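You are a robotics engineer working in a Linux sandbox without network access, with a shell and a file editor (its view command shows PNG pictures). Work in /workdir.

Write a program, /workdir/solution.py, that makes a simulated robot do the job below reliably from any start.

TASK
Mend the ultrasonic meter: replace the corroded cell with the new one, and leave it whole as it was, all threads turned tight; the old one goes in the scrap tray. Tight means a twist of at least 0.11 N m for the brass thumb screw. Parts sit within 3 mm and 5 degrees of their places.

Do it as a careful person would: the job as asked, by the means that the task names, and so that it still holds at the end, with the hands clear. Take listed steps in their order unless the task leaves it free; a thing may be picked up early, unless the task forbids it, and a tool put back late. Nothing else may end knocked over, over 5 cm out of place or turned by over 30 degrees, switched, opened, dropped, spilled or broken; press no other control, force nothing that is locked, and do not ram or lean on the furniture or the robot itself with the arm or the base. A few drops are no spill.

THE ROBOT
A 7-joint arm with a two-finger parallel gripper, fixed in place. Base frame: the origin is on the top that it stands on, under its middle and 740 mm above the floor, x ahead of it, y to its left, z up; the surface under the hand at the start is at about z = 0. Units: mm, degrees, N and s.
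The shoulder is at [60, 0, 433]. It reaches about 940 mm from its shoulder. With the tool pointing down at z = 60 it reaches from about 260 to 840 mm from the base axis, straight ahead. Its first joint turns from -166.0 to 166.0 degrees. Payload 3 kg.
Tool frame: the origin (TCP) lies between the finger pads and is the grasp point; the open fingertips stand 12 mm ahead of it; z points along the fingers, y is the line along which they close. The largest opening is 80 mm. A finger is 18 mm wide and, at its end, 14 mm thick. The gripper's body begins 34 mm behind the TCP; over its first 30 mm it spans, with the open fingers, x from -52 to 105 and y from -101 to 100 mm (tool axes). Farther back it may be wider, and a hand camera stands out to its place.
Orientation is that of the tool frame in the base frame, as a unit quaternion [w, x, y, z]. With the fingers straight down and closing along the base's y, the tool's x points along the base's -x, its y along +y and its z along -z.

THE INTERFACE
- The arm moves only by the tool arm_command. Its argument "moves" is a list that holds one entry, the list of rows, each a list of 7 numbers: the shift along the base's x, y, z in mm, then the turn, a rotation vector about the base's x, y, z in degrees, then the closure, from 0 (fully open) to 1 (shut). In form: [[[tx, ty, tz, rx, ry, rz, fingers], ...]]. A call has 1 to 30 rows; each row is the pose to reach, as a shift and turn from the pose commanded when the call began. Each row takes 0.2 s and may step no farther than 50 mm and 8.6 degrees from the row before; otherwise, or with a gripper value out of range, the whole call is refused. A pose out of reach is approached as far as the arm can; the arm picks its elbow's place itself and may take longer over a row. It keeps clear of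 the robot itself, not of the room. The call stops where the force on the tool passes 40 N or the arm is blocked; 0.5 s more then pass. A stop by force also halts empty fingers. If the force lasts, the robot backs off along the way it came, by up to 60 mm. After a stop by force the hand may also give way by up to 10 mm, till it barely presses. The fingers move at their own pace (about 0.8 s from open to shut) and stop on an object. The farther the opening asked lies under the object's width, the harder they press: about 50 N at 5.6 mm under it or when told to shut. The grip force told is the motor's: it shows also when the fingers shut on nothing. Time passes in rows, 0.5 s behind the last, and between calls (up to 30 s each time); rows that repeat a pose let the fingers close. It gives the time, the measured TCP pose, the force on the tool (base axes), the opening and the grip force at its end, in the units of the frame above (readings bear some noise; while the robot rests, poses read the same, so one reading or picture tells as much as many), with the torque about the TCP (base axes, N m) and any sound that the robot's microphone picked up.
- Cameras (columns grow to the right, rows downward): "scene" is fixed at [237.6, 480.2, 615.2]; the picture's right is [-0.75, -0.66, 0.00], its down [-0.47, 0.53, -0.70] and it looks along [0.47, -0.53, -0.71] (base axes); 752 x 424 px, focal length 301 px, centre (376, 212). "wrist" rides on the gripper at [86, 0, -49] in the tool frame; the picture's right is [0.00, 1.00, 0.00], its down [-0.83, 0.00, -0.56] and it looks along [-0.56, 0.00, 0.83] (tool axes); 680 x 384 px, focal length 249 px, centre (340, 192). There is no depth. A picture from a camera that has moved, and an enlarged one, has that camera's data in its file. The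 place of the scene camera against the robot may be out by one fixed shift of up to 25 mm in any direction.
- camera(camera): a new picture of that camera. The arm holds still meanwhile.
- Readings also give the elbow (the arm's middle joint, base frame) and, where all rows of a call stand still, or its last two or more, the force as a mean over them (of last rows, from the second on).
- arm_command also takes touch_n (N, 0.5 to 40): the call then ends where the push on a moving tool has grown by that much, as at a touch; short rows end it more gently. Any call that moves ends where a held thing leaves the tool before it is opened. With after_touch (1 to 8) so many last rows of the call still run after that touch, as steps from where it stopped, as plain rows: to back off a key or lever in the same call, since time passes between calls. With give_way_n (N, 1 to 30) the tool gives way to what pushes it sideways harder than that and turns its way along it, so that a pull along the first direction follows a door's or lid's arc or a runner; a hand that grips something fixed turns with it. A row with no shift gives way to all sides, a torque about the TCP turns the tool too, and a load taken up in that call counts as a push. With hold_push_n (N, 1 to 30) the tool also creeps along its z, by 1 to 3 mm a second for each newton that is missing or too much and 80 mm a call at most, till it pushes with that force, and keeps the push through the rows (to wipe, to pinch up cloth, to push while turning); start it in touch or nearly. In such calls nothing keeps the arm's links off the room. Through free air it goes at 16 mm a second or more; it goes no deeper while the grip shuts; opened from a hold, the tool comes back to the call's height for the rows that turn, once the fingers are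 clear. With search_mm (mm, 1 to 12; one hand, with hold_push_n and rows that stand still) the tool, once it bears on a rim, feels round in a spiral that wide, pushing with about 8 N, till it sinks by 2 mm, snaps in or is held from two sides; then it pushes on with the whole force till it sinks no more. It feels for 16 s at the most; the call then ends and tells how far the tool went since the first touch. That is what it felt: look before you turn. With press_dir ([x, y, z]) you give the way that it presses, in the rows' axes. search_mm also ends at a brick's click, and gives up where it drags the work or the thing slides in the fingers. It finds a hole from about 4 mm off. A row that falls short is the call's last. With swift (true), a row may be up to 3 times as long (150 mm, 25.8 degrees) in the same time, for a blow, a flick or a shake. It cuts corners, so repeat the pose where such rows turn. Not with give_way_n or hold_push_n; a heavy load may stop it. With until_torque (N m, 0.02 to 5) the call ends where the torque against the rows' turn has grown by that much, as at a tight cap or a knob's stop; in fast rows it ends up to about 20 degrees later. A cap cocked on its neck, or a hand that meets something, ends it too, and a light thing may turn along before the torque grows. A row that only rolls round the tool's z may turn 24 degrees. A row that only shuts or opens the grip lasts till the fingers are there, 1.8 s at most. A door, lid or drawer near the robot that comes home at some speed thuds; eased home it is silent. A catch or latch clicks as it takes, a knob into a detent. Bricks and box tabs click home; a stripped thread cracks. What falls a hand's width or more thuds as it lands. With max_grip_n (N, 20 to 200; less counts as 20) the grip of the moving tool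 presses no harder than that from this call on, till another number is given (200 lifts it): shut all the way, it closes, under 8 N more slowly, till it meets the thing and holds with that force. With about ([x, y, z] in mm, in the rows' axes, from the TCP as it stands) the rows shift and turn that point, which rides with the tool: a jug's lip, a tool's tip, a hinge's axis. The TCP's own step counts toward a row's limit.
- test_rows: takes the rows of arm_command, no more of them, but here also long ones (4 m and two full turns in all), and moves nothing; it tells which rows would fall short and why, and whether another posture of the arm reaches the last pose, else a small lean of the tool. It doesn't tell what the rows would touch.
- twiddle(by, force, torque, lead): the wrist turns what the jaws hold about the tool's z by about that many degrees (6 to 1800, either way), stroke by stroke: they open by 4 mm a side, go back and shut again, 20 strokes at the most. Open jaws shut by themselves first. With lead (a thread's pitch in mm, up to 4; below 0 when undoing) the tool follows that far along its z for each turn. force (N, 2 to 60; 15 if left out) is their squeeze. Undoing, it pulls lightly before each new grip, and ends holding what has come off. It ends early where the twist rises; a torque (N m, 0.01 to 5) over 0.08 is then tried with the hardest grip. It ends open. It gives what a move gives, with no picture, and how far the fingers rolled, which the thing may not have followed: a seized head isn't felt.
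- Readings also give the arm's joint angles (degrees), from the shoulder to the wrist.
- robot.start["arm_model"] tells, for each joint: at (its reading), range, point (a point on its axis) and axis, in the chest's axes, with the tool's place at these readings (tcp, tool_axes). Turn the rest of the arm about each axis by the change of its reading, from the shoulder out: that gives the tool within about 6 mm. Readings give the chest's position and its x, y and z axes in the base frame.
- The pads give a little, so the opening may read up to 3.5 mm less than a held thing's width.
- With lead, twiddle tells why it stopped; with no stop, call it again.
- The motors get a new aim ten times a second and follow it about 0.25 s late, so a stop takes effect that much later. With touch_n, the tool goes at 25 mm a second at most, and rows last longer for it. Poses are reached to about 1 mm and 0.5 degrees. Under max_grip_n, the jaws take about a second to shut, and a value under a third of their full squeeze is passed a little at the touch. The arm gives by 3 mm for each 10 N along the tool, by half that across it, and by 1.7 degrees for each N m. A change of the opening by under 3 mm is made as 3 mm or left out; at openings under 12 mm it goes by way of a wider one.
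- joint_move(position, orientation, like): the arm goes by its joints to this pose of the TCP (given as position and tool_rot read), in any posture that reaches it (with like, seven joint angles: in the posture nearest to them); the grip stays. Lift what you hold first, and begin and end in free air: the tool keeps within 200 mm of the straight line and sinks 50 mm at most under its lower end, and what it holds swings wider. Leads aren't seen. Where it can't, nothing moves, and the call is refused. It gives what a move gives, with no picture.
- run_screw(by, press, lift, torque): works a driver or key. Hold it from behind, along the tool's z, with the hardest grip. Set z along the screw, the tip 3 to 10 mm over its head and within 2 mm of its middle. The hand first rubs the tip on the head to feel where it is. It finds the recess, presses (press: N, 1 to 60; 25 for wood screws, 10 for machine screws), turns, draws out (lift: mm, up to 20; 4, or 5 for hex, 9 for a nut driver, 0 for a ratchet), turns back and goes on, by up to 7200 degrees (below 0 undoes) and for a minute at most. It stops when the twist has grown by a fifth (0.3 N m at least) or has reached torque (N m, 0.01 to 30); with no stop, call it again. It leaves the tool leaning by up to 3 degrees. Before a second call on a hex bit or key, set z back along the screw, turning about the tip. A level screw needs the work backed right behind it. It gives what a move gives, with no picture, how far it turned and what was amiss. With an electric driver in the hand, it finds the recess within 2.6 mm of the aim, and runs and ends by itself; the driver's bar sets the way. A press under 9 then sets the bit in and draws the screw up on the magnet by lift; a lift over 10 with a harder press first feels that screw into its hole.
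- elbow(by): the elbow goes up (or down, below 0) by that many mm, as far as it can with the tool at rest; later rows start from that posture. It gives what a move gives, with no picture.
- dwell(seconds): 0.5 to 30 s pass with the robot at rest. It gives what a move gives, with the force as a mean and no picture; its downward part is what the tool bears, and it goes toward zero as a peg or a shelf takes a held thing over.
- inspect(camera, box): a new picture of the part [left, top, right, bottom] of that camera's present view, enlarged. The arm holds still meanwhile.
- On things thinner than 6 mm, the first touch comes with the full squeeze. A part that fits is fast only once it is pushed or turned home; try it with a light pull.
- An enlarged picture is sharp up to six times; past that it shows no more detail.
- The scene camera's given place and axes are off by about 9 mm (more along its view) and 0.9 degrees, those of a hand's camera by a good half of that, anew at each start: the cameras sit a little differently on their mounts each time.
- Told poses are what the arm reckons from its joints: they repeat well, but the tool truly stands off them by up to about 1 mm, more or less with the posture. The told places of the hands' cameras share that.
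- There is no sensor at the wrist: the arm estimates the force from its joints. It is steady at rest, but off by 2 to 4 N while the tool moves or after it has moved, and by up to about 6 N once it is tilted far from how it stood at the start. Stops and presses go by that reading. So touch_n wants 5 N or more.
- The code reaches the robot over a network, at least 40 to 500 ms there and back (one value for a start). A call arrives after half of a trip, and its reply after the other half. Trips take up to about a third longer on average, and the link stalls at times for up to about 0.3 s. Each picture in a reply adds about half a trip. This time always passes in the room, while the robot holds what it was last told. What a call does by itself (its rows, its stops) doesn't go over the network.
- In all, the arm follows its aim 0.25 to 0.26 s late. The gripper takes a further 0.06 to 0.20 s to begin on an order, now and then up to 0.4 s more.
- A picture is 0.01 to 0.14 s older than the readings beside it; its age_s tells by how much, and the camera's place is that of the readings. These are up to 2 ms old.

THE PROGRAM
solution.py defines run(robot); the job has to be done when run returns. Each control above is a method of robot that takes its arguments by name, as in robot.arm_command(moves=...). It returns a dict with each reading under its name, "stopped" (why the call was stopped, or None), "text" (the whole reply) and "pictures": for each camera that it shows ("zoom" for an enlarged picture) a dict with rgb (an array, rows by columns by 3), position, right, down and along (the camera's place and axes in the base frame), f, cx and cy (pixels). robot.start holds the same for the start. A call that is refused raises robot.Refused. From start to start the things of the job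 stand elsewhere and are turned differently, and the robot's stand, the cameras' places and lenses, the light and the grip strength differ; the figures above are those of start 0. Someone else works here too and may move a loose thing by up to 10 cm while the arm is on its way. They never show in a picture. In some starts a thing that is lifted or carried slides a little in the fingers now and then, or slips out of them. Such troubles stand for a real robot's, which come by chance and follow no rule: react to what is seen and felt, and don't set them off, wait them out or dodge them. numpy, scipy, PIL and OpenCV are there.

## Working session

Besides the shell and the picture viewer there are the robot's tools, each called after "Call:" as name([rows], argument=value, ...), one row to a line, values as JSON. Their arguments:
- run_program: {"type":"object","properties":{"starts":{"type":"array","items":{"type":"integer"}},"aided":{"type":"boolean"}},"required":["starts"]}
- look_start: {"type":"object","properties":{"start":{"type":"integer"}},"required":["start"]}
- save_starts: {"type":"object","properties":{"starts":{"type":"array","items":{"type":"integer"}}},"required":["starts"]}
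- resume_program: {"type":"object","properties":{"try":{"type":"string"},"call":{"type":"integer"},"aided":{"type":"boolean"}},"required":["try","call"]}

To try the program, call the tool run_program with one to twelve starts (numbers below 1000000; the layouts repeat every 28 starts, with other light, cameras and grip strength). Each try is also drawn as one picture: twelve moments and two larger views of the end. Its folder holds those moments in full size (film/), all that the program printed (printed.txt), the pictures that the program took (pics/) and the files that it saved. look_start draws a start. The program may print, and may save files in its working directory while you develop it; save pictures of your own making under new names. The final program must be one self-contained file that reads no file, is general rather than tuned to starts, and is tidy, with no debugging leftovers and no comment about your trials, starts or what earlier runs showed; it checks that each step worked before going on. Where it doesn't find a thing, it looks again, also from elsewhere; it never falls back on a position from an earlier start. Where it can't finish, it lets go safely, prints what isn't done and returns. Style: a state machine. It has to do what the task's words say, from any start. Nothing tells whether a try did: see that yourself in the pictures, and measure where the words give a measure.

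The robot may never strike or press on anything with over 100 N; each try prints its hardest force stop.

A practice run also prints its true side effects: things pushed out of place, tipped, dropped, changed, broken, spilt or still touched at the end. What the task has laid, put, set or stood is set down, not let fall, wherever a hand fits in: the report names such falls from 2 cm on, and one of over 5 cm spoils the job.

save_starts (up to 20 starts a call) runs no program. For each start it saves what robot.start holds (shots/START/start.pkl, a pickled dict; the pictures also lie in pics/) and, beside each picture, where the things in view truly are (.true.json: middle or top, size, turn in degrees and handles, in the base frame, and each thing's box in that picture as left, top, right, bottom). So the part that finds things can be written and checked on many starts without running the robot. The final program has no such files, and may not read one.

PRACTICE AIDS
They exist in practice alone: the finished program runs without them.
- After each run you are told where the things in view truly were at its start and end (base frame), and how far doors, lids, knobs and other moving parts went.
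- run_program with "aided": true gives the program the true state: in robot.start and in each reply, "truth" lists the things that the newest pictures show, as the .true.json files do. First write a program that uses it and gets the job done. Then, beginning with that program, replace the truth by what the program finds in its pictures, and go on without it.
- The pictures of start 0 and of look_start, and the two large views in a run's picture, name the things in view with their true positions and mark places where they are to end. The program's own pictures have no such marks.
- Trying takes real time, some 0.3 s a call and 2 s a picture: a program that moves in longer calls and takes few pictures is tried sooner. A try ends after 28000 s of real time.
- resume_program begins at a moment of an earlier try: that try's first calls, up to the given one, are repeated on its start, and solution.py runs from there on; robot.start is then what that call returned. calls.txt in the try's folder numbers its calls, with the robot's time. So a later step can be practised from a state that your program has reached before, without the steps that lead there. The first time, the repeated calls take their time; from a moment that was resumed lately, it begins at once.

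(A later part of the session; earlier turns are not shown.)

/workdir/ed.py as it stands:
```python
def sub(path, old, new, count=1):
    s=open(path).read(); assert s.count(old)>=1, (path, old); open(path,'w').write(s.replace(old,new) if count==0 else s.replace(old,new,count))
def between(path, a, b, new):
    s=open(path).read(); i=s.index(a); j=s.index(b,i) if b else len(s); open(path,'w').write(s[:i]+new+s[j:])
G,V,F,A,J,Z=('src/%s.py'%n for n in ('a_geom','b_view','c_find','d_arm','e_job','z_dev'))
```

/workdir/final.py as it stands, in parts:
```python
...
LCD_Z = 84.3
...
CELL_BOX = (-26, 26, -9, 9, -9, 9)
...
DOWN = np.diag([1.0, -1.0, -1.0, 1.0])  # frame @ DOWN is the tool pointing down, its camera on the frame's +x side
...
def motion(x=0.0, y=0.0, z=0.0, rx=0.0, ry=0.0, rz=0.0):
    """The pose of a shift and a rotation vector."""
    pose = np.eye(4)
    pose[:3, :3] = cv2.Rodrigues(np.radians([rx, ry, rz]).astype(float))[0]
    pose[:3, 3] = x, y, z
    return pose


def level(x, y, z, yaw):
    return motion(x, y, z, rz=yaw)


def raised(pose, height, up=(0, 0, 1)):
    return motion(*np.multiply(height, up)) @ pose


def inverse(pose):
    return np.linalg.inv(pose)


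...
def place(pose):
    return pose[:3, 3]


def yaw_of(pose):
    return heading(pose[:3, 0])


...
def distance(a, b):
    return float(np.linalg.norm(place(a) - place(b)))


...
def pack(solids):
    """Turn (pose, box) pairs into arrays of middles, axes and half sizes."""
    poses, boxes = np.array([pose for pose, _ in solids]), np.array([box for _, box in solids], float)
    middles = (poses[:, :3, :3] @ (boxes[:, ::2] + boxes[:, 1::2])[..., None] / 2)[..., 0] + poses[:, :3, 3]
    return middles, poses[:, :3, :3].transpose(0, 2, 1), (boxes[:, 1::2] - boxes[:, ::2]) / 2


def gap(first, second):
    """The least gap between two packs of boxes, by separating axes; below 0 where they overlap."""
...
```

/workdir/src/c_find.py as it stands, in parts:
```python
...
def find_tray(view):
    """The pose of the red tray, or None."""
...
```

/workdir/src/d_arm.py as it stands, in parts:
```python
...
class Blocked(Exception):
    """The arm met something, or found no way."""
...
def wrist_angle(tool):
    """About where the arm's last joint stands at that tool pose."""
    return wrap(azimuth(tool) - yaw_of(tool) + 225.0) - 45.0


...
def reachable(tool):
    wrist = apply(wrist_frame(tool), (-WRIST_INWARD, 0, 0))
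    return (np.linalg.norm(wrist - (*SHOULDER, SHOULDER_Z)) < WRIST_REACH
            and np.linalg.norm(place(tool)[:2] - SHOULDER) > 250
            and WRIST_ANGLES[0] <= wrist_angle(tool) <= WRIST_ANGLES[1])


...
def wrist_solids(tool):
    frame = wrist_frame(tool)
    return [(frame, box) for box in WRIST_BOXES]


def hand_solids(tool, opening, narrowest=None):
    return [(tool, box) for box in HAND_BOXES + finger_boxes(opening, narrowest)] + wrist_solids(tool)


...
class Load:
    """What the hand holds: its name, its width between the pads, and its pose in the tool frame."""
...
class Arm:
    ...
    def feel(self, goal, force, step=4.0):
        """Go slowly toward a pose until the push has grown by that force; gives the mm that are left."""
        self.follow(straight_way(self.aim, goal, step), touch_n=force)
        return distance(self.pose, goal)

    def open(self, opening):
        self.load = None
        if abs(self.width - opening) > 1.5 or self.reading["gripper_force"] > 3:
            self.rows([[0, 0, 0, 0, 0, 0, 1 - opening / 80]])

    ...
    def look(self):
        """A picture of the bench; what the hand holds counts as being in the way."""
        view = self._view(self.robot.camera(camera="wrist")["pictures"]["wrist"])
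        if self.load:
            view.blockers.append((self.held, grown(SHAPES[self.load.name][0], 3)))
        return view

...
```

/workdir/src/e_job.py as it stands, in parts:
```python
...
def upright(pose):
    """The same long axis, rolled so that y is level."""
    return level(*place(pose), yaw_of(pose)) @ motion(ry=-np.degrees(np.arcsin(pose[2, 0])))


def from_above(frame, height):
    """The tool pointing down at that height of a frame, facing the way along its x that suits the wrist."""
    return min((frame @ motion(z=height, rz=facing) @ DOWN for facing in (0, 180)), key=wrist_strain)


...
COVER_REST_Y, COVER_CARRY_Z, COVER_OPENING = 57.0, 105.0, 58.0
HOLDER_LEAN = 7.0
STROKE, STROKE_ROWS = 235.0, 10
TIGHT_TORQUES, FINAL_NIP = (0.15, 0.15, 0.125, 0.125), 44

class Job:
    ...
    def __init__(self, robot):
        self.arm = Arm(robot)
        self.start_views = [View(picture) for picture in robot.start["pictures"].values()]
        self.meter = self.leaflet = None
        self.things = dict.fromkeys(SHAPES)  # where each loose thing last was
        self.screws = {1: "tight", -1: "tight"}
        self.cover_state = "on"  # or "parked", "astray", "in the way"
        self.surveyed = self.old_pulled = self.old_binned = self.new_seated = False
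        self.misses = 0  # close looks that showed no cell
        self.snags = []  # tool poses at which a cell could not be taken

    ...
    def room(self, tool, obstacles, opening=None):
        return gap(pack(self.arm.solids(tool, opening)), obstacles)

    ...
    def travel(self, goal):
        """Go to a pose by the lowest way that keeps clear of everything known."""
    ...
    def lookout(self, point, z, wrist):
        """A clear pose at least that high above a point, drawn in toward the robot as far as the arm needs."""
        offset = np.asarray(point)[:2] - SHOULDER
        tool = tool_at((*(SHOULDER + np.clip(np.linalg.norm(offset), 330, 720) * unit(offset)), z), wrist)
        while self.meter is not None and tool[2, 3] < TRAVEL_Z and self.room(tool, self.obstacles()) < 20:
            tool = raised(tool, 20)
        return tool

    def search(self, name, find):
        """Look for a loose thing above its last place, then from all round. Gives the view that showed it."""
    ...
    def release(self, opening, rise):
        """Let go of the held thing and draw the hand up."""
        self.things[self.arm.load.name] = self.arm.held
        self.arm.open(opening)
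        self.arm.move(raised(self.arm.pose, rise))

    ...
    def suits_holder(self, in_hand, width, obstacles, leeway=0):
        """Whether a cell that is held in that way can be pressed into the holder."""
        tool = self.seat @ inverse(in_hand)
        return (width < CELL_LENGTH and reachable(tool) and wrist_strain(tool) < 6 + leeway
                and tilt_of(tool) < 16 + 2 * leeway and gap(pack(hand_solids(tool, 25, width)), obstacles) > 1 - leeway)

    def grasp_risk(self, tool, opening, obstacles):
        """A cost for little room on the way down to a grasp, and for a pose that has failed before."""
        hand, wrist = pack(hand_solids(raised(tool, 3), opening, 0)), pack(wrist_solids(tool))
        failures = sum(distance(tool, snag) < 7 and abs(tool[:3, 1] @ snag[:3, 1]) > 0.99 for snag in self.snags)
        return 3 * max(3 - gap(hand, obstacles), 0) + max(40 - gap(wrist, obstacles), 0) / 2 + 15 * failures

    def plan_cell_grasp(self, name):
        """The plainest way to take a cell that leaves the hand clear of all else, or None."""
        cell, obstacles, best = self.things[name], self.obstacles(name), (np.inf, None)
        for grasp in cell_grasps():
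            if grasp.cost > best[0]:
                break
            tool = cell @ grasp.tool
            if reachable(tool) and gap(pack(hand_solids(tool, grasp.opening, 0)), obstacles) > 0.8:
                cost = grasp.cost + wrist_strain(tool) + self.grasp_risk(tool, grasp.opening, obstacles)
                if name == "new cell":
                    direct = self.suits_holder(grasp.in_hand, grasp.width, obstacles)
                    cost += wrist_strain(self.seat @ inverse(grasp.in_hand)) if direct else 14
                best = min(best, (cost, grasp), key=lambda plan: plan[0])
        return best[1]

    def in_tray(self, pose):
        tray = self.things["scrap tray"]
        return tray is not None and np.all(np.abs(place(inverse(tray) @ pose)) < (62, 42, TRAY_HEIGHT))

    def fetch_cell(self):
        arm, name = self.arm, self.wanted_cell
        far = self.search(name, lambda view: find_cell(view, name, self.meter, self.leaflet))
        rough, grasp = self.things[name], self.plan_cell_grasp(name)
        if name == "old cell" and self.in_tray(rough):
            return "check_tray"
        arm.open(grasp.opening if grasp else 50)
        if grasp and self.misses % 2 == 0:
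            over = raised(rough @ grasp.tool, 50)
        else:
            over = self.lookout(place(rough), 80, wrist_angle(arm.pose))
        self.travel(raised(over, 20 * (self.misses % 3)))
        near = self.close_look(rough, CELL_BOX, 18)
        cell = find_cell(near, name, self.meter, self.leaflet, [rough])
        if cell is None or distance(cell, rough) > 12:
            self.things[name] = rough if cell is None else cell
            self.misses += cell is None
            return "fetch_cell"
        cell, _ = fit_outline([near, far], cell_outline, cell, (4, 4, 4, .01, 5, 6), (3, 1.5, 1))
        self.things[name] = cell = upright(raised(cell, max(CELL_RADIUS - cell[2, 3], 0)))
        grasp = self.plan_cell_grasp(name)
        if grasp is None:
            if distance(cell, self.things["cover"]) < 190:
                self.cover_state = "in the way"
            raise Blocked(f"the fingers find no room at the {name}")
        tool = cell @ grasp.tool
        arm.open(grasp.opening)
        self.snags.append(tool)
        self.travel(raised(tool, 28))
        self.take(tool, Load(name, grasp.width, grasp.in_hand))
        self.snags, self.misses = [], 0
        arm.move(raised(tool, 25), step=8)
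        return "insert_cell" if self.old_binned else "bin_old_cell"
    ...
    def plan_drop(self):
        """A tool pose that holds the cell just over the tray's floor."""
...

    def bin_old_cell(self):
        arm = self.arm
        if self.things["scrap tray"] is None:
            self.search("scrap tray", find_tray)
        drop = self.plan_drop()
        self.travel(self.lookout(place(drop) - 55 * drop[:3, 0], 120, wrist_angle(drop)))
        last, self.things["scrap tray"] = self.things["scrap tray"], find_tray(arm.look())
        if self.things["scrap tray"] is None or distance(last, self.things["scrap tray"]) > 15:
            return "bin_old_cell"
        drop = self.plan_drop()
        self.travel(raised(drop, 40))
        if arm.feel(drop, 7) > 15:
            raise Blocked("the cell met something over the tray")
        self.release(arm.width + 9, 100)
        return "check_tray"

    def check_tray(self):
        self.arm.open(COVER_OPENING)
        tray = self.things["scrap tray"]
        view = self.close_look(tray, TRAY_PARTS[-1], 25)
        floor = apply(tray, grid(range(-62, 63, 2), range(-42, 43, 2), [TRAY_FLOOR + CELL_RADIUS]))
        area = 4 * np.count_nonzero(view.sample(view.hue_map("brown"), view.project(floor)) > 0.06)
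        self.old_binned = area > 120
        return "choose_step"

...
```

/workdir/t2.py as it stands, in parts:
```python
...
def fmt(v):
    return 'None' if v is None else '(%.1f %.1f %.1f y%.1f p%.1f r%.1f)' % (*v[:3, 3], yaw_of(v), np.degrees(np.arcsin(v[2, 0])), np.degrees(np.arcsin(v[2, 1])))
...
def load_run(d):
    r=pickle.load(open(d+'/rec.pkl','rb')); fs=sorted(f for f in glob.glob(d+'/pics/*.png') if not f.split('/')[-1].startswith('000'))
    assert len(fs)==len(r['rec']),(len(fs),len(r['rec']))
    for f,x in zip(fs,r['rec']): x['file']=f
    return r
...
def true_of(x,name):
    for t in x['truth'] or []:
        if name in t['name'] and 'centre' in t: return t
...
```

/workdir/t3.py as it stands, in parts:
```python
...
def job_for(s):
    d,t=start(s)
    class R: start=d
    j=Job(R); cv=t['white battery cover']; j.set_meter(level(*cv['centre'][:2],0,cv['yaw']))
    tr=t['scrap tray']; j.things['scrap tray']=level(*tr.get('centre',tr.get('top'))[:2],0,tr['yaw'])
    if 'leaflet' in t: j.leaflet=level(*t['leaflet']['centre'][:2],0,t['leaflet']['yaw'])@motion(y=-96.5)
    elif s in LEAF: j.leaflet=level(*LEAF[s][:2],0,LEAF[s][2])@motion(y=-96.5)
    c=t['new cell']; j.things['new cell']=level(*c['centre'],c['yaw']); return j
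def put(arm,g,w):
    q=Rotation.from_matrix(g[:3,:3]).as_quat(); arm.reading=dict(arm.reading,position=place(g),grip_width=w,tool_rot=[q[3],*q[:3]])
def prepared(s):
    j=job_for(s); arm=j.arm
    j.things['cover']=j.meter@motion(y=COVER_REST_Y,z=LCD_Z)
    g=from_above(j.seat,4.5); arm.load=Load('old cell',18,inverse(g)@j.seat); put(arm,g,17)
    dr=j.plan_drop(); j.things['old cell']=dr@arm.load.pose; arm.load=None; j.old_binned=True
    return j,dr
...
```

```bash
cd /workdir && for s in 2001 2010 2011 2002; do echo "## $s"; grep -h "find_tray" runs/073_start$s/log.txt | head -1 | cut -c1-200; sed -n '/== bin_old_cell/,/== check_tray/p' runs/073_start$s/log.txt | cut -c1-210 | grep -v fit_cover | head -40; done; grep -n "TRAY" src/a_geom.py
```

```text
## 2001
  38.9 find_tray (702.2 383.8 0.0 y45.2 p0.0 r-0.0)   TRUE crap tray [707.0, 382.0, 15.0] y-135.0 t0
 250.4 == bin_old_cell (call 102)
     DROP old cell [515.9, 374.9, 131.3]
       !! Dropped ('old cell',) at ['bin_old_cell:1580', 'travel:1170', 'move:948', 'follow:940', 'rows:928']
 253.9 == back_off (call 104)
 257.0 == fetch_cell (call 106)
 258.7 find_cell (608.9 375.7 10.6 y-65.0 p-0.1 r-0.0)   TRUE oded cell [610.0, 374.0, 9.0] y-67.0 t109
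 258.7 plan_cell_grasp (608.9 375.7 10.6 y-65.0 p-0.1 r-0.0) cost 21.5 op 25 w 18 tool (602.5 392.5 18.0 y-65.0 p-0.1 r10.0)   TRUE oded cell [610.0, 374.0, 9.0] y-67.0 t109
 265.1 find_cell (610.0 375.5 9.2 y-66.5 p-0.0 r-0.0)   TRUE oded cell [610.0, 374.0, 9.0] y-67.0 t109
 265.1 plan_cell_grasp (609.9 375.6 9.0 y-66.5 p-0.2 r0.0) cost 39.0 op 48 w 18 tool (603.8 391.5 14.9 y-28.5 p-12.1 r-0.1)   TRUE oded cell [610.0, 374.0, 9.0] y-67.0 t109
 279.2 == bin_old_cell (call 116)
 284.2 find_tray (739.3 395.3 0.0 y34.5 p0.0 r-0.0)   TRUE crap tray [744.0, 397.0, 15.0] y-144.0 t0
 284.2 == bin_old_cell (call 118)
 286.4 find_tray (739.5 394.6 -0.0 y34.4 p0.0 r-0.0)   TRUE crap tray [744.0, 397.0, 15.0] y-144.0 t0
 295.9 == check_tray (call 124)
## 2010
  36.4 find_tray (222.2 -764.8 0.0 y89.0 p-0.0 r0.0)   TRUE crap tray [220.0, -770.0, 15.0] y90.0 t0
 226.8 == bin_old_cell (call 107)
     DROP old cell [347.7, -610.4, 137.8]
       !! Dropped ('old cell',) at ['bin_old_cell:1580', 'travel:1170', 'move:948', 'follow:940', 'rows:928']
 229.5 == back_off (call 109)
 232.2 == fetch_cell (call 111)
 233.6 find_cell None   TRUE oded cell [340.0, -422.0, 9.0] y-5.0 t166
 236.6 find_cell None   TRUE oded cell [340.0, -422.0, 9.0] y-5.0 t166
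 241.7 find_cell None   TRUE oded cell [340.0, -422.0, 9.0] y-5.0 t166
 246.6 find_cell None   TRUE oded cell [340.0, -422.0, 9.0] y-5.0 t166
 249.3 find_cell (339.8 -421.7 10.5 y-8.1 p2.1 r0.1)   TRUE oded cell [340.0, -422.0, 9.0] y-5.0 t166
 249.3 plan_cell_grasp (339.8 -421.7 10.5 y-8.1 p2.1 r0.1) cost 44.0 op 80 w 50 tool (327.5 -426.0 26.1 y81.9 p0.1 r2.1)   TRUE oded cell [340.0, -422.0, 9.0] y-5.0 t166
 264.1 find_cell (340.0 -420.6 10.3 y-5.1 p0.5 r0.0)   TRUE oded cell [340.0, -422.0, 9.0] y-5.0 t166
 264.1 plan_cell_grasp (340.1 -421.1 9.6 y-6.3 p-0.7 r0.0) none   TRUE oded cell [340.0, -422.0, 9.0] y-5.0 t166
       !! Blocked ('the fingers find no room at the old cell',) at ['fetch_cell:1542']
 264.1 == back_off (call 125)
 271.7 == fetch_cover (call 126)
 274.7 find_cover (284.8 -539.2 84.3 y89.8 p-0.0 r0.3)   TRUE ery cover [285.0, -540.0, 98.0] y90.0 t0
 286.9 == park_cover (call 136)
 302.9 == fetch_cell (call 149)
 305.2 find_cell (340.1 -422.4 10.7 y-14.1 p2.0 r0.1)   TRUE oded cell [340.0, -422.0, 9.0] y-5.0 t166
 305.2 plan_cell_grasp (340.1 -422.4 10.7 y-14.1 p2.0 r0.1) cost 44.0 op 80 w 50 tool (327.4 -425.4 26.3 y75.9 p0.1 r2.0)   TRUE oded cell [340.0, -422.0, 9.0] y-5.0 t166
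 312.2 find_cell (340.2 -421.3 9.7 y-4.5 p1.7 r-0.2)   TRUE oded cell [340.0, -422.0, 9.0] y-5.0 t166
 312.2 plan_cell_grasp (340.1 -421.4 9.5 y-5.3 p0.8 r0.0) none   TRUE oded cell [340.0, -422.0, 9.0] y-5.0 t166
       !! Blocked ('the fingers find no room at the old cell',) at ['fetch_cell:1542']
 312.2 == back_off (call 154)
 319.3 == fetch_cell (call 155)
 320.5 find_cell None   TRUE oded cell [340.0, -422.0, 9.0] y-5.0 t166
 323.3 find_cell (340.4 -420.6 9.7 y-8.6 p0.6 r0.0)   TRUE oded cell [340.0, -422.0, 9.0] y-5.0 t166
 323.3 plan_cell_grasp (340.4 -420.6 9.7 y-8.6 p0.6 r0.0) none   TRUE oded cell [340.0, -422.0, 9.0] y-5.0 t166
 333.1 find_cell (340.6 -420.9 10.0 y-5.0 p0.8 r0.1)   TRUE oded cell [340.0, -422.0, 9.0] y-5.0 t166
 333.1 plan_cell_grasp (340.6 -421.0 9.8 y-5.1 p0.7 r0.0) none   TRUE oded cell [340.0, -422.0, 9.0] y-5.0 t166
       !! Blocked ('the fingers find no room at the old cell',) at ['fetch_cell:1542']
 333.1 == back_off (call 162)
 340.5 == fetch_cell (call 163)
 341.7 find_cell (340.4 -421.6 10.2 y-5.3 p1.0 r-0.0)   TRUE oded cell [340.0, -422.0, 9.0] y-5.0 t166
 341.7 plan_cell_grasp (340.4 -421.6 10.2 y-5.3 p1.0 r-0.0) cost 44.0 op 80 w 50 tool (328.6 -426.5 26.0 y84.7 p-0.0 r1.0)   TRUE oded cell [340.0, -422.0, 9.0] y-5.0 t166
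 349.4 find_cell (340.0 -420.9 10.3 y-5.5 p0.2 r0.0)   TRUE oded cell [340.0, -422.0, 9.0] y-5.0 t166
 349.4 plan_cell_grasp (340.1 -421.7 9.3 y-5.8 p-0.0 r0.0) cost 44.0 op 80 w 50 tool (328.6 -426.6 25.3 y84.2 p-0.0 r-0.0)   TRUE oded cell [340.0, -422.0, 9.0] y-5.0 t166
 360.9 == bin_old_cell (call 172)
 366.1 find_tray (220.3 -767.4 -0.0 y90.8 p-0.0 r-0.0)   TRUE crap tray [220.0, -770.0, 15.0] y90.0 t0
## 2011
  30.9 find_tray (554.6 437.9 0.0 y169.6 p-0.0 r-0.0)   TRUE crap tray [556.0, 439.0, 15.0] y170.0 t0
 216.6 == bin_old_cell (call 102)
     DROP old cell [515.0, 421.1, 133.3]
       !! Dropped ('old cell',) at ['bin_old_cell:1580', 'travel:1170', 'move:948', 'follow:940', 'rows:928']
 220.1 == back_off (call 104)
 222.7 == fetch_cell (call 106)
 224.1 find_cell (505.9 431.0 11.7 y55.9 p-0.8 r-0.0)   TRUE oded cell [506.0, 430.0, 13.0] y55.0 t114
 224.1 plan_cell_grasp (505.9 431.0 11.7 y55.9 p-0.8 r-0.0) none   TRUE oded cell [506.0, 430.0, 13.0] y55.0 t114
 224.1 == check_tray (call 108)
## 2002
  44.9 find_tray (278.2 717.7 0.0 y90.0 p0.0 r-0.0)   TRUE crap tray [280.0, 720.0, 15.0] y-90.0 t0
 273.5 == bin_old_cell (call 104)
     DROP old cell [255.9, 692.5, 120.4]
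       !! Dropped ('old cell',) at ['bin_old_cell:1580', 'travel:1170', 'move:948', 'follow:940', 'rows:928']
 279.7 == back_off (call 106)
 283.2 == fetch_cell (call 108)
 285.1 find_cell None   TRUE oded cell [258.0, 687.0, 13.0] y-89.0 t57
 289.7 find_cell (258.0 687.3 11.7 y-88.4 p0.1 r0.0)   TRUE oded cell [258.0, 687.0, 13.0] y-89.0 t57
 289.7 plan_cell_grasp (258.0 687.3 11.7 y-88.4 p0.1 r0.0) none   TRUE oded cell [258.0, 687.0, 13.0] y-89.0 t57
 289.7 == check_tray (call 112)
36:TRAY_LENGTH, TRAY_WIDTH, TRAY_HEIGHT, TRAY_FLOOR = 140.0, 100.0, 30.0, 4.0
52:TRAY_PARTS = [(-72, -61, -52, 52, 0, 32), (61, 72, -52, 52, 0, 32), (-72, 72, -52, -41, 0, 32),
53:              (-72, 72, 41, 52, 0, 32), (-72, 72, -52, 52, 0, TRAY_FLOOR)]
54:SHAPES = {"cover": [COVER_BOX] + HEAD_BOXES, "old cell": [CELL_BOX], "new cell": [CELL_BOX], "scrap tray": TRAY_PARTS}
```

```bash
cd /workdir && python3 - <<'EOF'
from t2 import *
r=load_run('runs/073_start2001')
for x in r['rec']:
    t=true_of(x,'tray')
    if t: print(x['n'],x['state'],x['reading']['time'],t['centre'],t['yaw'])
EOF
sed -n 104,120p runs/073_start2001/calls.txt | tr '\n' ';'; ls runs/073_start2001/film
```

```text
3 locate_meter 3.9 [707.0, 382.0, 15.0] -135.0
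7 survey 9.4 [707.0, 382.0, 15.0] -135.0
9 survey 14.1 [707.0, 382.0, 15.0] -135.0
11 survey 18.7 [707.0, 382.0, 15.0] -135.0
13 survey 23.6 [707.0, 382.0, 15.0] -135.0
15 survey 26.9 [707.0, 382.0, 15.0] -135.0
18 survey 32.2 [707.0, 382.0, 15.0] -135.0
20 survey 35.6 [707.0, 382.0, 15.0] -135.0
22 survey 38.9 [707.0, 382.0, 15.0] -135.0
80 fetch_cover 212.4 [707.0, 382.0, 15.0] -135.0
86 park_cover 221.8 [707.0, 382.0, 15.0] -135.0
89 park_cover 228.8 [707.0, 382.0, 15.0] -135.0
92 park_cover 232.4 [707.0, 382.0, 15.0] -135.0
97 park_cover 240.2 [707.0, 382.0, 15.0] -135.0
108 fetch_cell 258.7 [708.0, 382.0, 15.0] -135.0
111 fetch_cell 265.1 [708.0, 382.0, 15.0] -135.0
118 bin_old_cell 284.2 [744.0, 397.0, 15.0] -144.0
120 bin_old_cell 286.4 [744.0, 397.0, 15.0] -144.0
126 check_tray 297.5 [744.0, 397.0, 15.0] -144.0
149 insert_cell 341.6 [744.0, 397.0, 15.0] -144.0
151 insert_cell 344.2 [744.0, 397.0, 15.0] -144.0
153 insert_cell 346.2 [744.0, 397.0, 15.0] -144.0
165 check_cell 369.1 [744.0, 397.0, 15.0] -144.0
167 fetch_cover 371.9 [744.0, 397.0, 15.0] -144.0
169 fetch_cover 375.8 [744.0, 397.0, 15.0] -144.0
175 seat_cover 385.4 [744.0, 397.0, 15.0] -144.0
178 seat_cover 392.2 [744.0, 397.0, 15.0] -144.0
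181 seat_cover 396.2 [744.0, 397.0, 15.0] -144.0
186 seat_cover 403.4 [744.0, 397.0, 15.0] -144.0
104 253.9 s arm_command;105 255.1 s arm_command;106 257.0 s arm_command;107 258.7 s arm_command;108 259.2 s camera;109 262.2 s arm_command;110 265.1 s arm_command;111 265.6 s inspect;112 270.0 s arm_command;113 272.7 s arm_command;114 275.3 s arm_command;115 277.3 s arm_command;116 279.2 s arm_command;117 284.2 s arm_command;118 284.6 s camera;119 286.4 s arm_command;120 286.8 s camera;00_0s.png
01_19s.png
02_45s.png
03_69s.png
04_97s.png
05_118s.png
06_158s.png
07_194s.png
08_242s.png
09_285s.png
10_354s.png
11_406s.png
```

```bash
cd /workdir && n=0; for f in runs/*/log.txt; do n=$((n+1)); awk -v f=$f '/DROP/{d=1;next} /!! Dropped/{ if(!d) print f, $3,$4,$6,$7, prev; d=0} /stopped in row/{prev=$3" "$4$5$6}' $f; done; echo $n logs; sed -n '/^def pack/,/^def finger_boxes/p' src/a_geom.py | head -70; cat t28.py
```

```text
runs/023_start7/log.txt ('cover',) at 'move:853', 'follow:845', t224.2 p[105.3,587.2,130.8]
runs/023_start7/log.txt ('new cell',) ['lay_cell_down:1421', 'travel:1035', t312.8 p[-8.1,417.2,39.2]
runs/035_start16/log.txt ('cover',) at 'set_cover_down:1360', 'ease_cover:1347', t279.9 p[490.3,311.8,131.6]
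runs/037_start11/log.txt ('old cell',) ['pull_old_cell:1444', 'move:893', t227.1 p[156.3,489.9,120.6]
runs/037_start11/log.txt ('new cell',) ['insert_cell:1510', 'travel:1079', t297.9 p[16.8,486.1,104.6]
runs/037_start11/log.txt ('cover',) at 'move:893', 'follow:885', t349.1 p[214.7,489.7,131.9]
runs/048_start505/log.txt ('cover',) at 'move:923', 'follow:915', t211.5 p[540.4,292.1,130.3]
runs/048_start514/log.txt ('cover',) at 'set_cover_down:1419', 'ease_cover:1406', t202.2 p[489.0,312.3,131.3]
runs/048_start514/log.txt ('new cell',) ['insert_cell:1573', 'travel:1136', t270.6 p[489.1,386.7,129.4]
runs/049_start534/log.txt ('cover',) at 'draw_clear:1599', 'follow:915', t344.6 p[539.6,230.4,160.5]
runs/049_start535/log.txt ('cover',) at 'move:923', 'follow:915', t281.4 p[491.3,141.3,139.3]
runs/050_start541/log.txt ('cover',) at 'feel:948', 'follow:915', 
runs/051_start543/log.txt ('cover',) at 'move:939', 'follow:931', t236.3 p[193.4,492.7,130.6]
runs/053_start532/log.txt ('cover',) at 'move:939', 'follow:931', t212.4 p[540.3,191.7,130.6]
runs/056_start532/log.txt ('cover',) at 'move:939', 'follow:931', t367.4 p[539.4,190.7,128.2]
runs/063_start1015/log.txt ('new cell',) ['lay_cell_down:1576', 'travel:1155', t432.9 p[8.9,416.2,79.8]
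runs/063_start1017/log.txt ('old cell',) ['bin_old_cell:1552', 'travel:1155', t220.7 p[529.1,294.7,138.1]
runs/063_start1017/log.txt ('old cell',) ['bin_old_cell:1552', 'travel:1155', t307.6 p[626.2,184.3,134.4]
runs/063_start1025/log.txt ('new cell',) ['insert_cell:1593', 'travel:1155', t245.5 p[396.2,542.9,129.3]
runs/067_start1004/log.txt ('new cell',) ['insert_cell:1620', 'travel:1168', t278.1 p[249.6,593.2,128.9]
runs/068_start1006/log.txt ('old cell',) ['bin_old_cell:1575', 'travel:1168', t229.1 p[675.8,-291.2,137.4]
runs/068_start1015/log.txt ('cover',) at 'set_cover_down:1457', 'travel:1168', t455.9 p[147.0,745.0,136.1]
runs/070_start1000/log.txt ('new cell',) ['lay_cell_down:1599', 'travel:1168', t259.8 p[370.7,228.2,116.3]
runs/070_start1000/log.txt ('new cell',) ['insert_cell:1616', 'travel:1168', t326.8 p[539.2,287.5,129.4]
runs/073_start2002/log.txt ('new cell',) ['insert_cell:1621', 'travel:1170', t351.0 p[88.8,450.0,133.9]
178 logs
def pack(solids):
    """Turn (pose, box) pairs into arrays of middles, axes and half sizes."""
    poses, boxes = np.array([pose for pose, _ in solids]), np.array([box for _, box in solids], float)
    middles = (poses[:, :3, :3] @ (boxes[:, ::2] + boxes[:, 1::2])[..., None] / 2)[..., 0] + poses[:, :3, 3]
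    return middles, poses[:, :3, :3].transpose(0, 2, 1), (boxes[:, 1::2] - boxes[:, ::2]) / 2


def gap(first, second):
    """The least gap between two packs of boxes, by separating axes; below 0 where they overlap."""
    (middle_a, axes_a, half_a), (middle_b, axes_b, half_b) = first, second
    pairs = len(middle_a), len(middle_b)
    crossed = np.cross(axes_a[:, None, :, None], axes_b[None, :, None]).reshape(*pairs, 9, 3)
    ways = np.concatenate([np.broadcast_to(axes_a[:, None], (*pairs, 3, 3)),
                           np.broadcast_to(axes_b[None], (*pairs, 3, 3)), unit(crossed + 1e-9)], 2)
    apart = np.abs(ways @ (middle_b[None] - middle_a[:, None])[..., None])[..., 0]
    apart -= np.abs(ways @ (axes_a * half_a[..., None]).transpose(0, 2, 1)[:, None]).sum(-1)
    apart -= np.abs(ways @ (axes_b * half_b[..., None]).transpose(0, 2, 1)[None]).sum(-1)
    return float(apart.max(-1).min())


def hidden_by(box, eye, points):
    """Which points the box hides from the eye; all are given in the box's frame."""
    ray = points - eye
    ray = np.where(np.abs(ray) < 1e-9, 1e-9, ray)
    a, b = (np.array(box[::2]) - eye) / ray, (np.array(box[1::2]) - eye) / ray
    enter, leave = np.minimum(a, b).max(-1), np.maximum(a, b).min(-1)
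    return (enter < leave) & (leave > 0) & (enter < 0.995)


def ring(x, radius, count=48):
    """A circle about the x axis."""
    angles = np.linspace(0, 2 * np.pi, count, endpoint=False)
    return np.stack([np.full(count, x), radius * np.cos(angles), radius * np.sin(angles)], 1)


def grid(*axes):
    return np.array(list(itertools.product(*axes)), float)


def corners_of(box):
    return grid(box[:2], box[2:4], box[4:])


def misfit(box, a, b):
    """How far apart a box's corners lie at two poses, at most."""
    return float(np.linalg.norm(apply(a, corners_of(box)) - apply(b, corners_of(box)), axis=1).max())

from t3 import *
import re
old=open('bak/src_1245/e_job.py').read(); ns=dict(globals()); exec(old,ns); oldplan=ns['Job'].plan_cell_grasp
def desc(j,g):
    if g is None: return 'None'
    t=j.things['new cell']@g.tool
    return 'c%.1f op%d w%d %s room %.1f direct %d'%(g.cost,g.opening,g.width,fmt(g.tool@DOWN),gap(pack(hand_solids(t,g.opening,0)),j.obstacles('new cell','table')),j.suits_holder(g.in_hand,g.width,j.obstacles('new cell')))
for s in range(28):
    j,_=prepared(s); t0=time.time(); a=desc(j,oldplan(j,'new cell')); t1=time.time(); b=desc(j,j.plan_cell_grasp('new cell')); t2=time.time()
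    print(s,a,'' if a==b else '\n  -> '+b,'%.1f %.1f'%(t1-t0,t2-t1))
j,_=prepared(18); j.things['new cell']=level(266,279,9,-157); print(fmt(j.meter))
print(desc(j,oldplan(j,'new cell')))
for i in range(4):
    g=j.plan_cell_grasp('new cell'); print(desc(j,g)); j.snags.append(j.things['new cell']@g.tool)
```

```bash
cd /workdir && sed -n '/^def find_tray/,/^def /p' src/c_find.py; sed -n '/^def tray/,/^def /p' src/c_find.py; sed -n 1,150p src/a_geom.py; cat t3.py
```

```text
def find_tray(view):
    """The pose of the red tray, or None."""
    fits = []
    for pixels in blobs((view.hue_map("red") > 0.09) & view.unblocked(), 150, close=5)[:4]:
        rim = [view.on_plane(pixel, TRAY_HEIGHT * 0.7) for pixel in cv2.convexHull(pixels.astype(np.float32))[:, 0]]
        if any(point is None for point in rim):
            continue
        (x, y), sides, angle = cv2.minAreaRect(np.array([point[:2] for point in rim], np.float32))
        if min(sides) > 70 and 110 < max(sides) < 200:
            fits += [fit_hulls([(view, tray_body(), pixels)], level(x, y, 0, angle + turn), (50, 50, .01, .01, .01, 30))
                     for turn in (0, 90)]
    pose, miss = min(fits, key=lambda fit: fit[1], default=(None, np.inf))
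    return pose if miss < 6 else None


def cell_outline(view, pose):
def tray_body():
    corners = [(sx * (TRAY_LENGTH / 2 - inset), sy * (TRAY_WIDTH / 2 - inset), z)
               for inset, z in ((14, TRAY_HEIGHT - 1), (20, 1)) for sx in (-1, 1) for sy in (-1, 1)]
    return np.vstack([ring(0, 14, 16)[:, [1, 2, 0]] + corner for corner in corners])


def find_tray(view):
"""Change the cell of the ultrasonic meter.

A state machine: find the meter, calibrate the hand camera on its display, undo the thumb screws,
lift the cover off with the screws hanging in it, put the old cell in the scrap tray, press the new
one in with its red end at the red post, put the cover back and tighten the screws.
After a mishap the hand backs off, looks again and takes the job up where it stands.

Units are mm, degrees and N. Poses are 4x4 matrices. The meter's frame lies on the table under the
middle of the cover, with x toward the red post and y toward the display.
"""
import itertools
from collections import Counter
from contextlib import suppress
from dataclasses import dataclass
from functools import cache

import cv2
import numpy as np
from scipy import ndimage
from scipy.optimize import least_squares
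from scipy.spatial.transform import Rotation

# ---------------------------------------------------------------- sizes of the parts

DECK_Z = 78.0
SCREW_X = 44.0
HEAD_RADIUS = 9.0
THREAD_PITCH, THREAD_ANGLE = 0.7, 2200.0
COVER_LENGTH, COVER_WIDTH, COVER_HEIGHT = 111.0, 45.0, 28.0
CELL_RADIUS, CELL_RIM_RADIUS = 9.0, 8.8
CELL_BACK, CELL_BAND, CELL_FRONT = -24.35, 16.1, 23.55
CELL_LENGTH, CELL_SEAT_Z, CELL_ON_CLIPS_Z = 50.0, 91.0, 97.5
SLEEVE_HUES, SLEEVE_XS, BAND_XS = {"old cell": "brown", "new cell": "green"}, range(-20, 13, 4), (18, 20, 22)
LCD = (-3.5, 45.5, 35.4, 58.9)
LCD_Z = 84.3
TRAY_LENGTH, TRAY_WIDTH, TRAY_HEIGHT, TRAY_FLOOR = 140.0, 100.0, 30.0, 4.0
LEAFLET_WIDTH, LEAFLET_HEIGHT, LEAFLET_LEAN, LEAFLET_DEPTH = 420.0, 265.0, 125.0, 195.0

# Boxes are (x0, x1, y0, y1, z0, z1).
METER_BODY = (-57, 57, -24, 68, 0, LCD_Z)
METER_PLATE = (-104, 104, -28, 76, 0, 11)
METER_PARTS = [(-57, 57, -24, 68, 0, DECK_Z), (-57, 57, 28, 68, DECK_Z, LCD_Z),  # case, display
               (-65, 65, -1, 51, 0, 58), (-79, 79, 10, 40, 20, 52), METER_PLATE]  # clamp, pipe
CELL_HOLDER = [(-31, -25.5, -16, 16, DECK_Z, 100), (25.5, 31, -16, 16, DECK_Z, 100),  # posts
               (-23, -17, -13, 13, DECK_Z, 96), (17, 23, -13, 13, DECK_Z, 96)]  # clips
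SCREW_STAND = [(168, 250, 98, 126, 0, 43), (155, 265, 98, 126, 0, 8)]
PEG_STRIP = [(150, 342, -14, 17, 0, 4)] + [(x - 3, x + 3, y - 1.5, y + 1.5, 0, 13)
                                           for x in (180, 220, 270, 310) for y in (-9.5, 12.5)]
COVER_BOX = (-COVER_LENGTH / 2, COVER_LENGTH / 2, -COVER_WIDTH / 2, COVER_WIDTH / 2, 0, COVER_HEIGHT)
HEAD_BOXES = [(x - 11, x + 11, -11, 11, COVER_HEIGHT, COVER_HEIGHT + 21) for x in (-SCREW_X, SCREW_X)]
CELL_BOX = (-26, 26, -9, 9, -9, 9)
TRAY_PARTS = [(-72, -61, -52, 52, 0, 32), (61, 72, -52, 52, 0, 32), (-72, 72, -52, -41, 0, 32),
              (-72, 72, 41, 52, 0, 32), (-72, 72, -52, 52, 0, TRAY_FLOOR)]
SHAPES = {"cover": [COVER_BOX] + HEAD_BOXES, "old cell": [CELL_BOX], "new cell": [CELL_BOX], "scrap tray": TRAY_PARTS}

# The robot: its slab and mast in the base frame, its hand in the tool frame.
SHOULDER, SHOULDER_Z = np.array([60.0, 0.0]), 433.0
WRIST_BEHIND, WRIST_INWARD, WRIST_REACH = 207.0, 88.0, 695.0
WRIST_ANGLES = (-223.0, 130.0)
ROBOT_STAND = [(-230, 145, -115, 220, 0, 102), (-200, -130, 145, 215, 0, 900)]
TABLE = (-2000, 2000, -2000, 2000, -100, 0)
FINGERTIP = 12.0
HAND_BOXES = [(-24, 24, -101, 101, -105, -34), (-53, -24, -17, 17, -88, -45),
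              (70, 106, -16, 16, -88, -42), (24, 70, -7, 7, -100, -65), (-45, 45, -90, 85, -160, -105)]
WRIST_BOXES = [(-120, 46, -48, 56, -52, 82), (-136, -40, -48, 130, -36, 82)]


def finger_boxes(opening, narrowest=None):
    """The two fingers; with narrowest, all the room that they pass through while they close that far."""
    inner, outer = (opening if narrowest is None else narrowest) / 2, opening / 2
    return [(-9, 9, *sorted((side * inner, side * (outer + thickness))), top, tip)
            for side in (-1, 1) for thickness, top, tip in ((14, -8, FINGERTIP), (19, -16, -8), (25, -34, -16))]


# ---------------------------------------------------------------- poses

DOWN = np.diag([1.0, -1.0, -1.0, 1.0])  # frame @ DOWN is the tool pointing down, its camera on the frame's +x side


def wrap(angle):
    return (angle + 180.0) % 360.0 - 180.0


def unit(vector):
    return vector / np.linalg.norm(vector, axis=-1, keepdims=True)


def heading(vector):
    return float(np.degrees(np.arctan2(vector[1], vector[0])))


def motion(x=0.0, y=0.0, z=0.0, rx=0.0, ry=0.0, rz=0.0):
    """The pose of a shift and a rotation vector."""
    pose = np.eye(4)
    pose[:3, :3] = cv2.Rodrigues(np.radians([rx, ry, rz]).astype(float))[0]
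    pose[:3, 3] = x, y, z
    return pose


def level(x, y, z, yaw):
    return motion(x, y, z, rz=yaw)


def raised(pose, height, up=(0, 0, 1)):
    return motion(*np.multiply(height, up)) @ pose


def inverse(pose):
    return np.linalg.inv(pose)


def apply(pose, points):
    return np.asarray(points, float) @ pose[:3, :3].T + pose[:3, 3]


def place(pose):
    return pose[:3, 3]


def yaw_of(pose):
    return heading(pose[:3, 0])


def tilt_of(pose):
    return float(np.degrees(np.arccos(np.clip(abs(pose[2, 2]), 0, 1))))


def rotation_between(start, end):
    return Rotation.from_matrix(end[:3, :3] @ start[:3, :3].T).as_rotvec(degrees=True)


def stepped(pose, step):
    """A pose after a shift and a turn about its own origin, both in the base's axes."""
    after = motion(0, 0, 0, *step[3:6]) @ pose
    after[:3, 3] = place(pose) + step[:3]
    return after


def step_between(start, end):
    return np.concatenate([place(end) - place(start), rotation_between(start, end)])


def distance(a, b):
    return float(np.linalg.norm(place(a) - place(b)))


def grown(box, margin):
    return tuple(np.array(box) + margin * np.array([-1, 1, -1, 1, -1, 1]))


from t2 import *
exec(open('src/e_job.py').read())
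from geo import start
import os
LEAF={2:(508,-28,-172),3:(439,-116,-175),5:(507,-43,-177),9:(448,-46,-177)}
def job_for(s):
    d,t=start(s)
    class R: start=d
    j=Job(R); cv=t['white battery cover']; j.set_meter(level(*cv['centre'][:2],0,cv['yaw']))
    tr=t['scrap tray']; j.things['scrap tray']=level(*tr.get('centre',tr.get('top'))[:2],0,tr['yaw'])
    if 'leaflet' in t: j.leaflet=level(*t['leaflet']['centre'][:2],0,t['leaflet']['yaw'])@motion(y=-96.5)
    elif s in LEAF: j.leaflet=level(*LEAF[s][:2],0,LEAF[s][2])@motion(y=-96.5)
    c=t['new cell']; j.things['new cell']=level(*c['centre'],c['yaw']); return j
def put(arm,g,w):
    q=Rotation.from_matrix(g[:3,:3]).as_quat(); arm.reading=dict(arm.reading,position=place(g),grip_width=w,tool_rot=[q[3],*q[:3]])
def prepared(s):
    j=job_for(s); arm=j.arm
    j.things['cover']=j.meter@motion(y=COVER_REST_Y,z=LCD_Z)
    g=from_above(j.seat,4.5); arm.load=Load('old cell',18,inverse(g)@j.seat); put(arm,g,17)
    dr=j.plan_drop(); j.things['old cell']=dr@arm.load.pose; arm.load=None; j.old_binned=True
    return j,dr
if __name__=='__main__':
  for s in range(28):
    t0=time.time(); j,dr=prepared(s); T=j.things
    cg,_=j.plan_cover_grasp()
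    o=f'{s:2d} cover room {j.room(cg,j.obstacles("cover"),58):.1f} seat {gap(pack(hand_solids(from_above(j.seat,4.5),25,18)),j.obstacles()):.1f} cell {np.round(place(inverse(j.meter)@T["new cell"])[:2])}'
    g=j.plan_cell_grasp('new cell')
    if g: o+=f' cost {g.cost} op {g.opening} w{g.width} {j.suits_holder(g.in_hand,g.width,j.obstacles("new cell"))} {fmt(g.tool@DOWN)} wrist {wrist_angle(T["new cell"]@g.tool):.0f}/{wrist_angle(j.seat@inverse(g.in_hand)):.0f}'
    print(o,'%.1fs'%(time.time()-t0))
```

```bash
cd /workdir && cp src/*.py bak/src_1500/ && python3 - <<'EOF'
from ed import *
between(J,'    def grasp_risk(','    def plan_cell_grasp(','''    def grasp_risk(self, cell, grasp, obstacles):
        """A cost for little room on the way down, for shoving the cell into things, and for having failed before."""
        tool = cell @ grasp.tool
        hand, wrist = pack(hand_solids(raised(tool, 3), grasp.opening, 0)), pack(wrist_solids(tool))
        before, after = (min(gap(pack([(raised(upright(pose), 2), CELL_BOX)]), obstacles), 0)
                         for pose in (cell, tool @ grasp.in_hand))
        failures = sum(distance(tool, snag) < 7 and abs(tool[:3, 1] @ snag[:3, 1]) > 0.99 for snag in self.snags)
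        return (3 * max(3 - gap(hand, obstacles), 0) + max(40 - gap(wrist, obstacles), 0) / 2
                + 3 * max(before - after, 0) + 15 * failures)

''')
sub(J,'self.grasp_risk(tool, grasp.opening, obstacles)','self.grasp_risk(cell, grasp, obstacles)')
sub(J,'''        if name == "old cell" and self.in_tray(rough):
            return "check_tray"
''','''        if name == "old cell" and self.in_tray(rough) and (grasp is None or self.snags or self.misses):
            return "check_tray"  # a cell that has fallen in is set down afresh only where the fingers get at it
''')
sub(J,'''        if grasp is None:
            if distance(cell, self.things["cover"]) < 190:
''','''        if grasp is None:
            self.misses += 1
            if distance(cell, self.things["cover"]) < 190 and not self.in_tray(cell):
''')
sub(J,"self.misses = 0  # close looks that showed no cell","self.misses = 0  # close looks that showed no cell, or no room at it")
between(J,'    def bin_old_cell(','    def check_tray(','''    def way_in(self, drop):
        """A low pose from which to cross the tray's rim; beside the tray if there is room, so nothing can fall in."""
        over, obstacles = raised(drop, OVER_RIM), self.obstacles()
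        ahead, left = level(0, 0, 0, yaw_of(drop))[:2, :3] * (1, -1, 1)
        short = raised(over, -55, ahead)
        beside = [raised(short, side, left) for side in (-85, 85)]
        return min((pose for pose in beside if reachable(pose) and self.room(pose, obstacles) > 15),
                   key=lambda pose: distance(pose, self.arm.pose), default=short)

    def bin_old_cell(self):
        arm = self.arm
        if self.things["scrap tray"] is None:
            self.search("scrap tray", find_tray)
        entry = self.way_in(self.plan_drop())
        self.travel(self.lookout(place(entry), 120, wrist_angle(entry)))
        last, self.things["scrap tray"] = self.things["scrap tray"], find_tray(arm.look())
        if self.things["scrap tray"] is None or distance(last, self.things["scrap tray"]) > 15:
            return "bin_old_cell"
        drop = self.plan_drop()
        entry = self.way_in(drop)
        if self.room(entry, self.obstacles()) > 15:
            self.travel(entry)
        self.travel(raised(drop, OVER_RIM))
        if arm.feel(drop, 7) > 15:
            raise Blocked("the cell met something over the tray")
        self.release(arm.width + 9, 100)
        return "check_tray"

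''')
sub(J,"        ahead, left = level(0, 0, 0, yaw_of(drop))[:2, :3] * (1, -1, 1)\n","        ahead, left = motion(rz=yaw_of(drop))[:3, :2].T\n")
sub(J,"HOLDER_LEAN = 7.0\n","HOLDER_LEAN = 7.0\nOVER_RIM = 42.0\n")
EOF
cat > t33.py <<'EOF'
from t3 import *
old=open('bak/src_1500/e_job.py').read(); ns=dict(globals()); exec(old,ns); OJ=ns['Job']
def desc(j,g):
    if g is None: return 'None'
    return 'c%.1f op%d w%d %s direct %d'%(g.cost,g.opening,g.width,fmt(g.tool@DOWN),j.suits_holder(g.in_hand,g.width,j.obstacles('new cell')))
for s in range(28):
    j=job_for(s); arm=j.arm
    j.things['cover']=j.meter@motion(y=COVER_REST_Y,z=LCD_Z)
    g=from_above(j.seat,4.5); arm.load=Load('old cell',18,inverse(g)@j.seat); put(arm,raised(g,25),17)
    dr=j.plan_drop(); e=j.way_in(dr); T=j.things['scrap tray']
    lo=j.lookout(place(e),120,wrist_angle(e))
    o='entry %s lookout %s drop %s room %.0f over %.0f'%(np.round(place(inverse(T)@e)),fmt(inverse(T)@lo@DOWN),fmt(inverse(T)@dr@DOWN),j.room(e,j.obstacles()),j.room(raised(dr,42),j.obstacles()))
    j,_=prepared(s); b=desc(j,j.plan_cell_grasp('new cell')); j.__class__=OJ; a=desc(j,j.plan_cell_grasp('new cell'))
    print(s,o,'' if a==b else '\n   %s\n-> %s'%(a,b))
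EOF
python3 t33.py
```

```text
0 entry [55.  0. 62.] lookout (7.0 -4.4 120.0 y180.0 p0.0 r0.0) drop (0.0 0.0 20.5 y180.0 p0.0 r-0.0) room 17 over 18 
1 entry [-55.  -0.  63.] lookout (7.1 13.8 120.0 y0.0 p0.0 r0.0) drop (0.0 0.0 20.5 y0.0 p0.0 r-0.0) room 17 over 19 
2 entry [55.  0. 63.] lookout (-7.1 -13.8 120.0 y180.0 p0.0 r0.0) drop (0.0 0.0 20.5 y180.0 p0.0 r-0.0) room 17 over 19 
3 entry [-55. -85.  62.] lookout (-43.7 -82.5 120.0 y0.0 p0.0 r0.0) drop (0.0 0.0 20.5 y0.0 p0.0 r-0.0) room 18 over 18 
4 entry [-55. -85.  62.] lookout (-27.5 -90.7 120.0 y-0.0 p0.0 r0.0) drop (-0.0 0.0 20.5 y-0.0 p0.0 r0.0) room 18 over 18 
5 entry [55. 85. 63.] lookout (55.0 85.0 120.0 y180.0 p0.0 r0.0) drop (0.0 0.0 20.5 y180.0 p0.0 r-0.0) room 19 over 19 
6 entry [-55.  85.  63.] lookout (-55.0 85.0 120.0 y-0.0 p0.0 r0.0) drop (0.0 -0.0 20.5 y-0.0 p-0.0 r0.0) room 19 over 19 
7 entry [  0. -56.  67.] lookout (25.4 -43.9 120.0 y90.0 p0.0 r0.0) drop (0.0 -0.8 24.9 y90.0 p10.0 r0.0) room 22 over 20 
8 entry [-55. -85.  62.] lookout (-55.0 -85.0 120.0 y0.0 p0.0 r0.0) drop (-0.0 -0.0 20.5 y0.0 p-0.0 r0.0) room 19 over 18 
9 entry [55. 85. 63.] lookout (18.2 71.9 120.0 y180.0 p0.0 r0.0) drop (0.0 0.0 20.5 y180.0 p0.0 r-0.0) room 19 over 19 
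10 entry [-55.   0.  63.] lookout (-28.2 8.3 120.0 y0.0 p0.0 r0.0) drop (0.0 0.0 20.5 y0.0 p0.0 r-0.0) room 17 over 19 
11 entry [33.  0. 63.] lookout (-28.9 18.1 120.0 y180.0 p0.0 r0.0) drop (-22.0 0.0 20.5 y180.0 p0.0 r-0.0) room 17 over 17 
12 entry [55. -0. 62.] lookout (22.2 -8.0 120.0 y180.0 p0.0 r0.0) drop (0.0 0.0 20.5 y180.0 p-0.0 r0.0) room 17 over 19 
13 entry [-55.  -0.  62.] lookout (27.4 -19.7 120.0 y0.0 p0.0 r0.0) drop (-0.0 0.0 20.5 y-0.0 p0.0 r0.0) room 17 over 18 
14 entry [33.  0. 63.] lookout (-28.9 18.1 120.0 y180.0 p0.0 r0.0) drop (-22.0 0.0 20.5 y180.0 p0.0 r-0.0) room 17 over 17 
15 entry [-55. -85.  62.] lookout (-17.1 -74.8 120.0 y-0.0 p0.0 r0.0) drop (-0.0 0.0 20.5 y-0.0 p0.0 r0.0) room 18 over 18 
16 entry [55.  0. 63.] lookout (28.2 -8.3 120.0 y180.0 p0.0 r0.0) drop (0.0 0.0 20.5 y180.0 p0.0 r-0.0) room 17 over 19 
17 entry [-39. -39.  63.] lookout (-38.9 -38.9 140.0 y45.0 p0.0 r0.0) drop (0.0 -0.0 20.5 y45.0 p-0.0 r-0.0) room -4 over 17 
18 entry [ 28. -48.  62.] lookout (-14.7 -28.4 120.0 y120.0 p0.0 r0.0) drop (0.0 0.0 20.5 y120.0 p0.0 r-0.0) room -9 over 17 
19 entry [55.  0. 63.] lookout (-18.0 -21.0 120.0 y180.0 p0.0 r0.0) drop (0.0 0.0 20.5 y180.0 p0.0 r-0.0) room 17 over 19 
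20 entry [55. -0. 63.] lookout (1.3 -8.4 120.0 y180.0 p0.0 r0.0) drop (0.0 -0.0 20.5 y180.0 p0.0 r-0.0) room 17 over 19 
21 entry [-39.  39.  63.] lookout (-5.8 42.5 140.0 y-45.0 p0.0 r0.0) drop (0.0 0.0 20.5 y-45.0 p0.0 r-0.0) room -5 over 17 
22 entry [32.  0. 67.] lookout (-63.9 -19.2 120.0 y180.0 p0.0 r0.0) drop (-22.8 0.0 24.9 y180.0 p-10.0 r-0.0) room 22 over 18 
23 entry [46. 90. 63.] lookout (20.9 56.7 120.0 y-60.0 p0.0 r0.0) drop (0.0 -0.0 20.5 y-60.0 p0.0 r-0.0) room 17 over 17 
24 entry [-55.   0.  62.] lookout (14.9 10.0 120.0 y-0.0 p0.0 r0.0) drop (-0.0 -0.0 20.5 y-0.0 p0.0 r0.0) room 17 over 18 
25 entry [55. -0. 63.] lookout (1.3 -8.4 120.0 y180.0 p0.0 r0.0) drop (0.0 -0.0 20.5 y180.0 p0.0 r-0.0) room 17 over 19 
26 entry [55.  0. 62.] lookout (-17.1 -11.8 120.0 y180.0 p0.0 r0.0) drop (-0.0 -0.0 20.5 y180.0 p-0.0 r0.0) room 17 over 19 
27 entry [-48.  28.  63.] lookout (-4.7 32.7 140.0 y-30.0 p0.0 r0.0) drop (0.0 0.0 20.5 y-30.0 p0.0 r-0.0) room -5 over 19 
```

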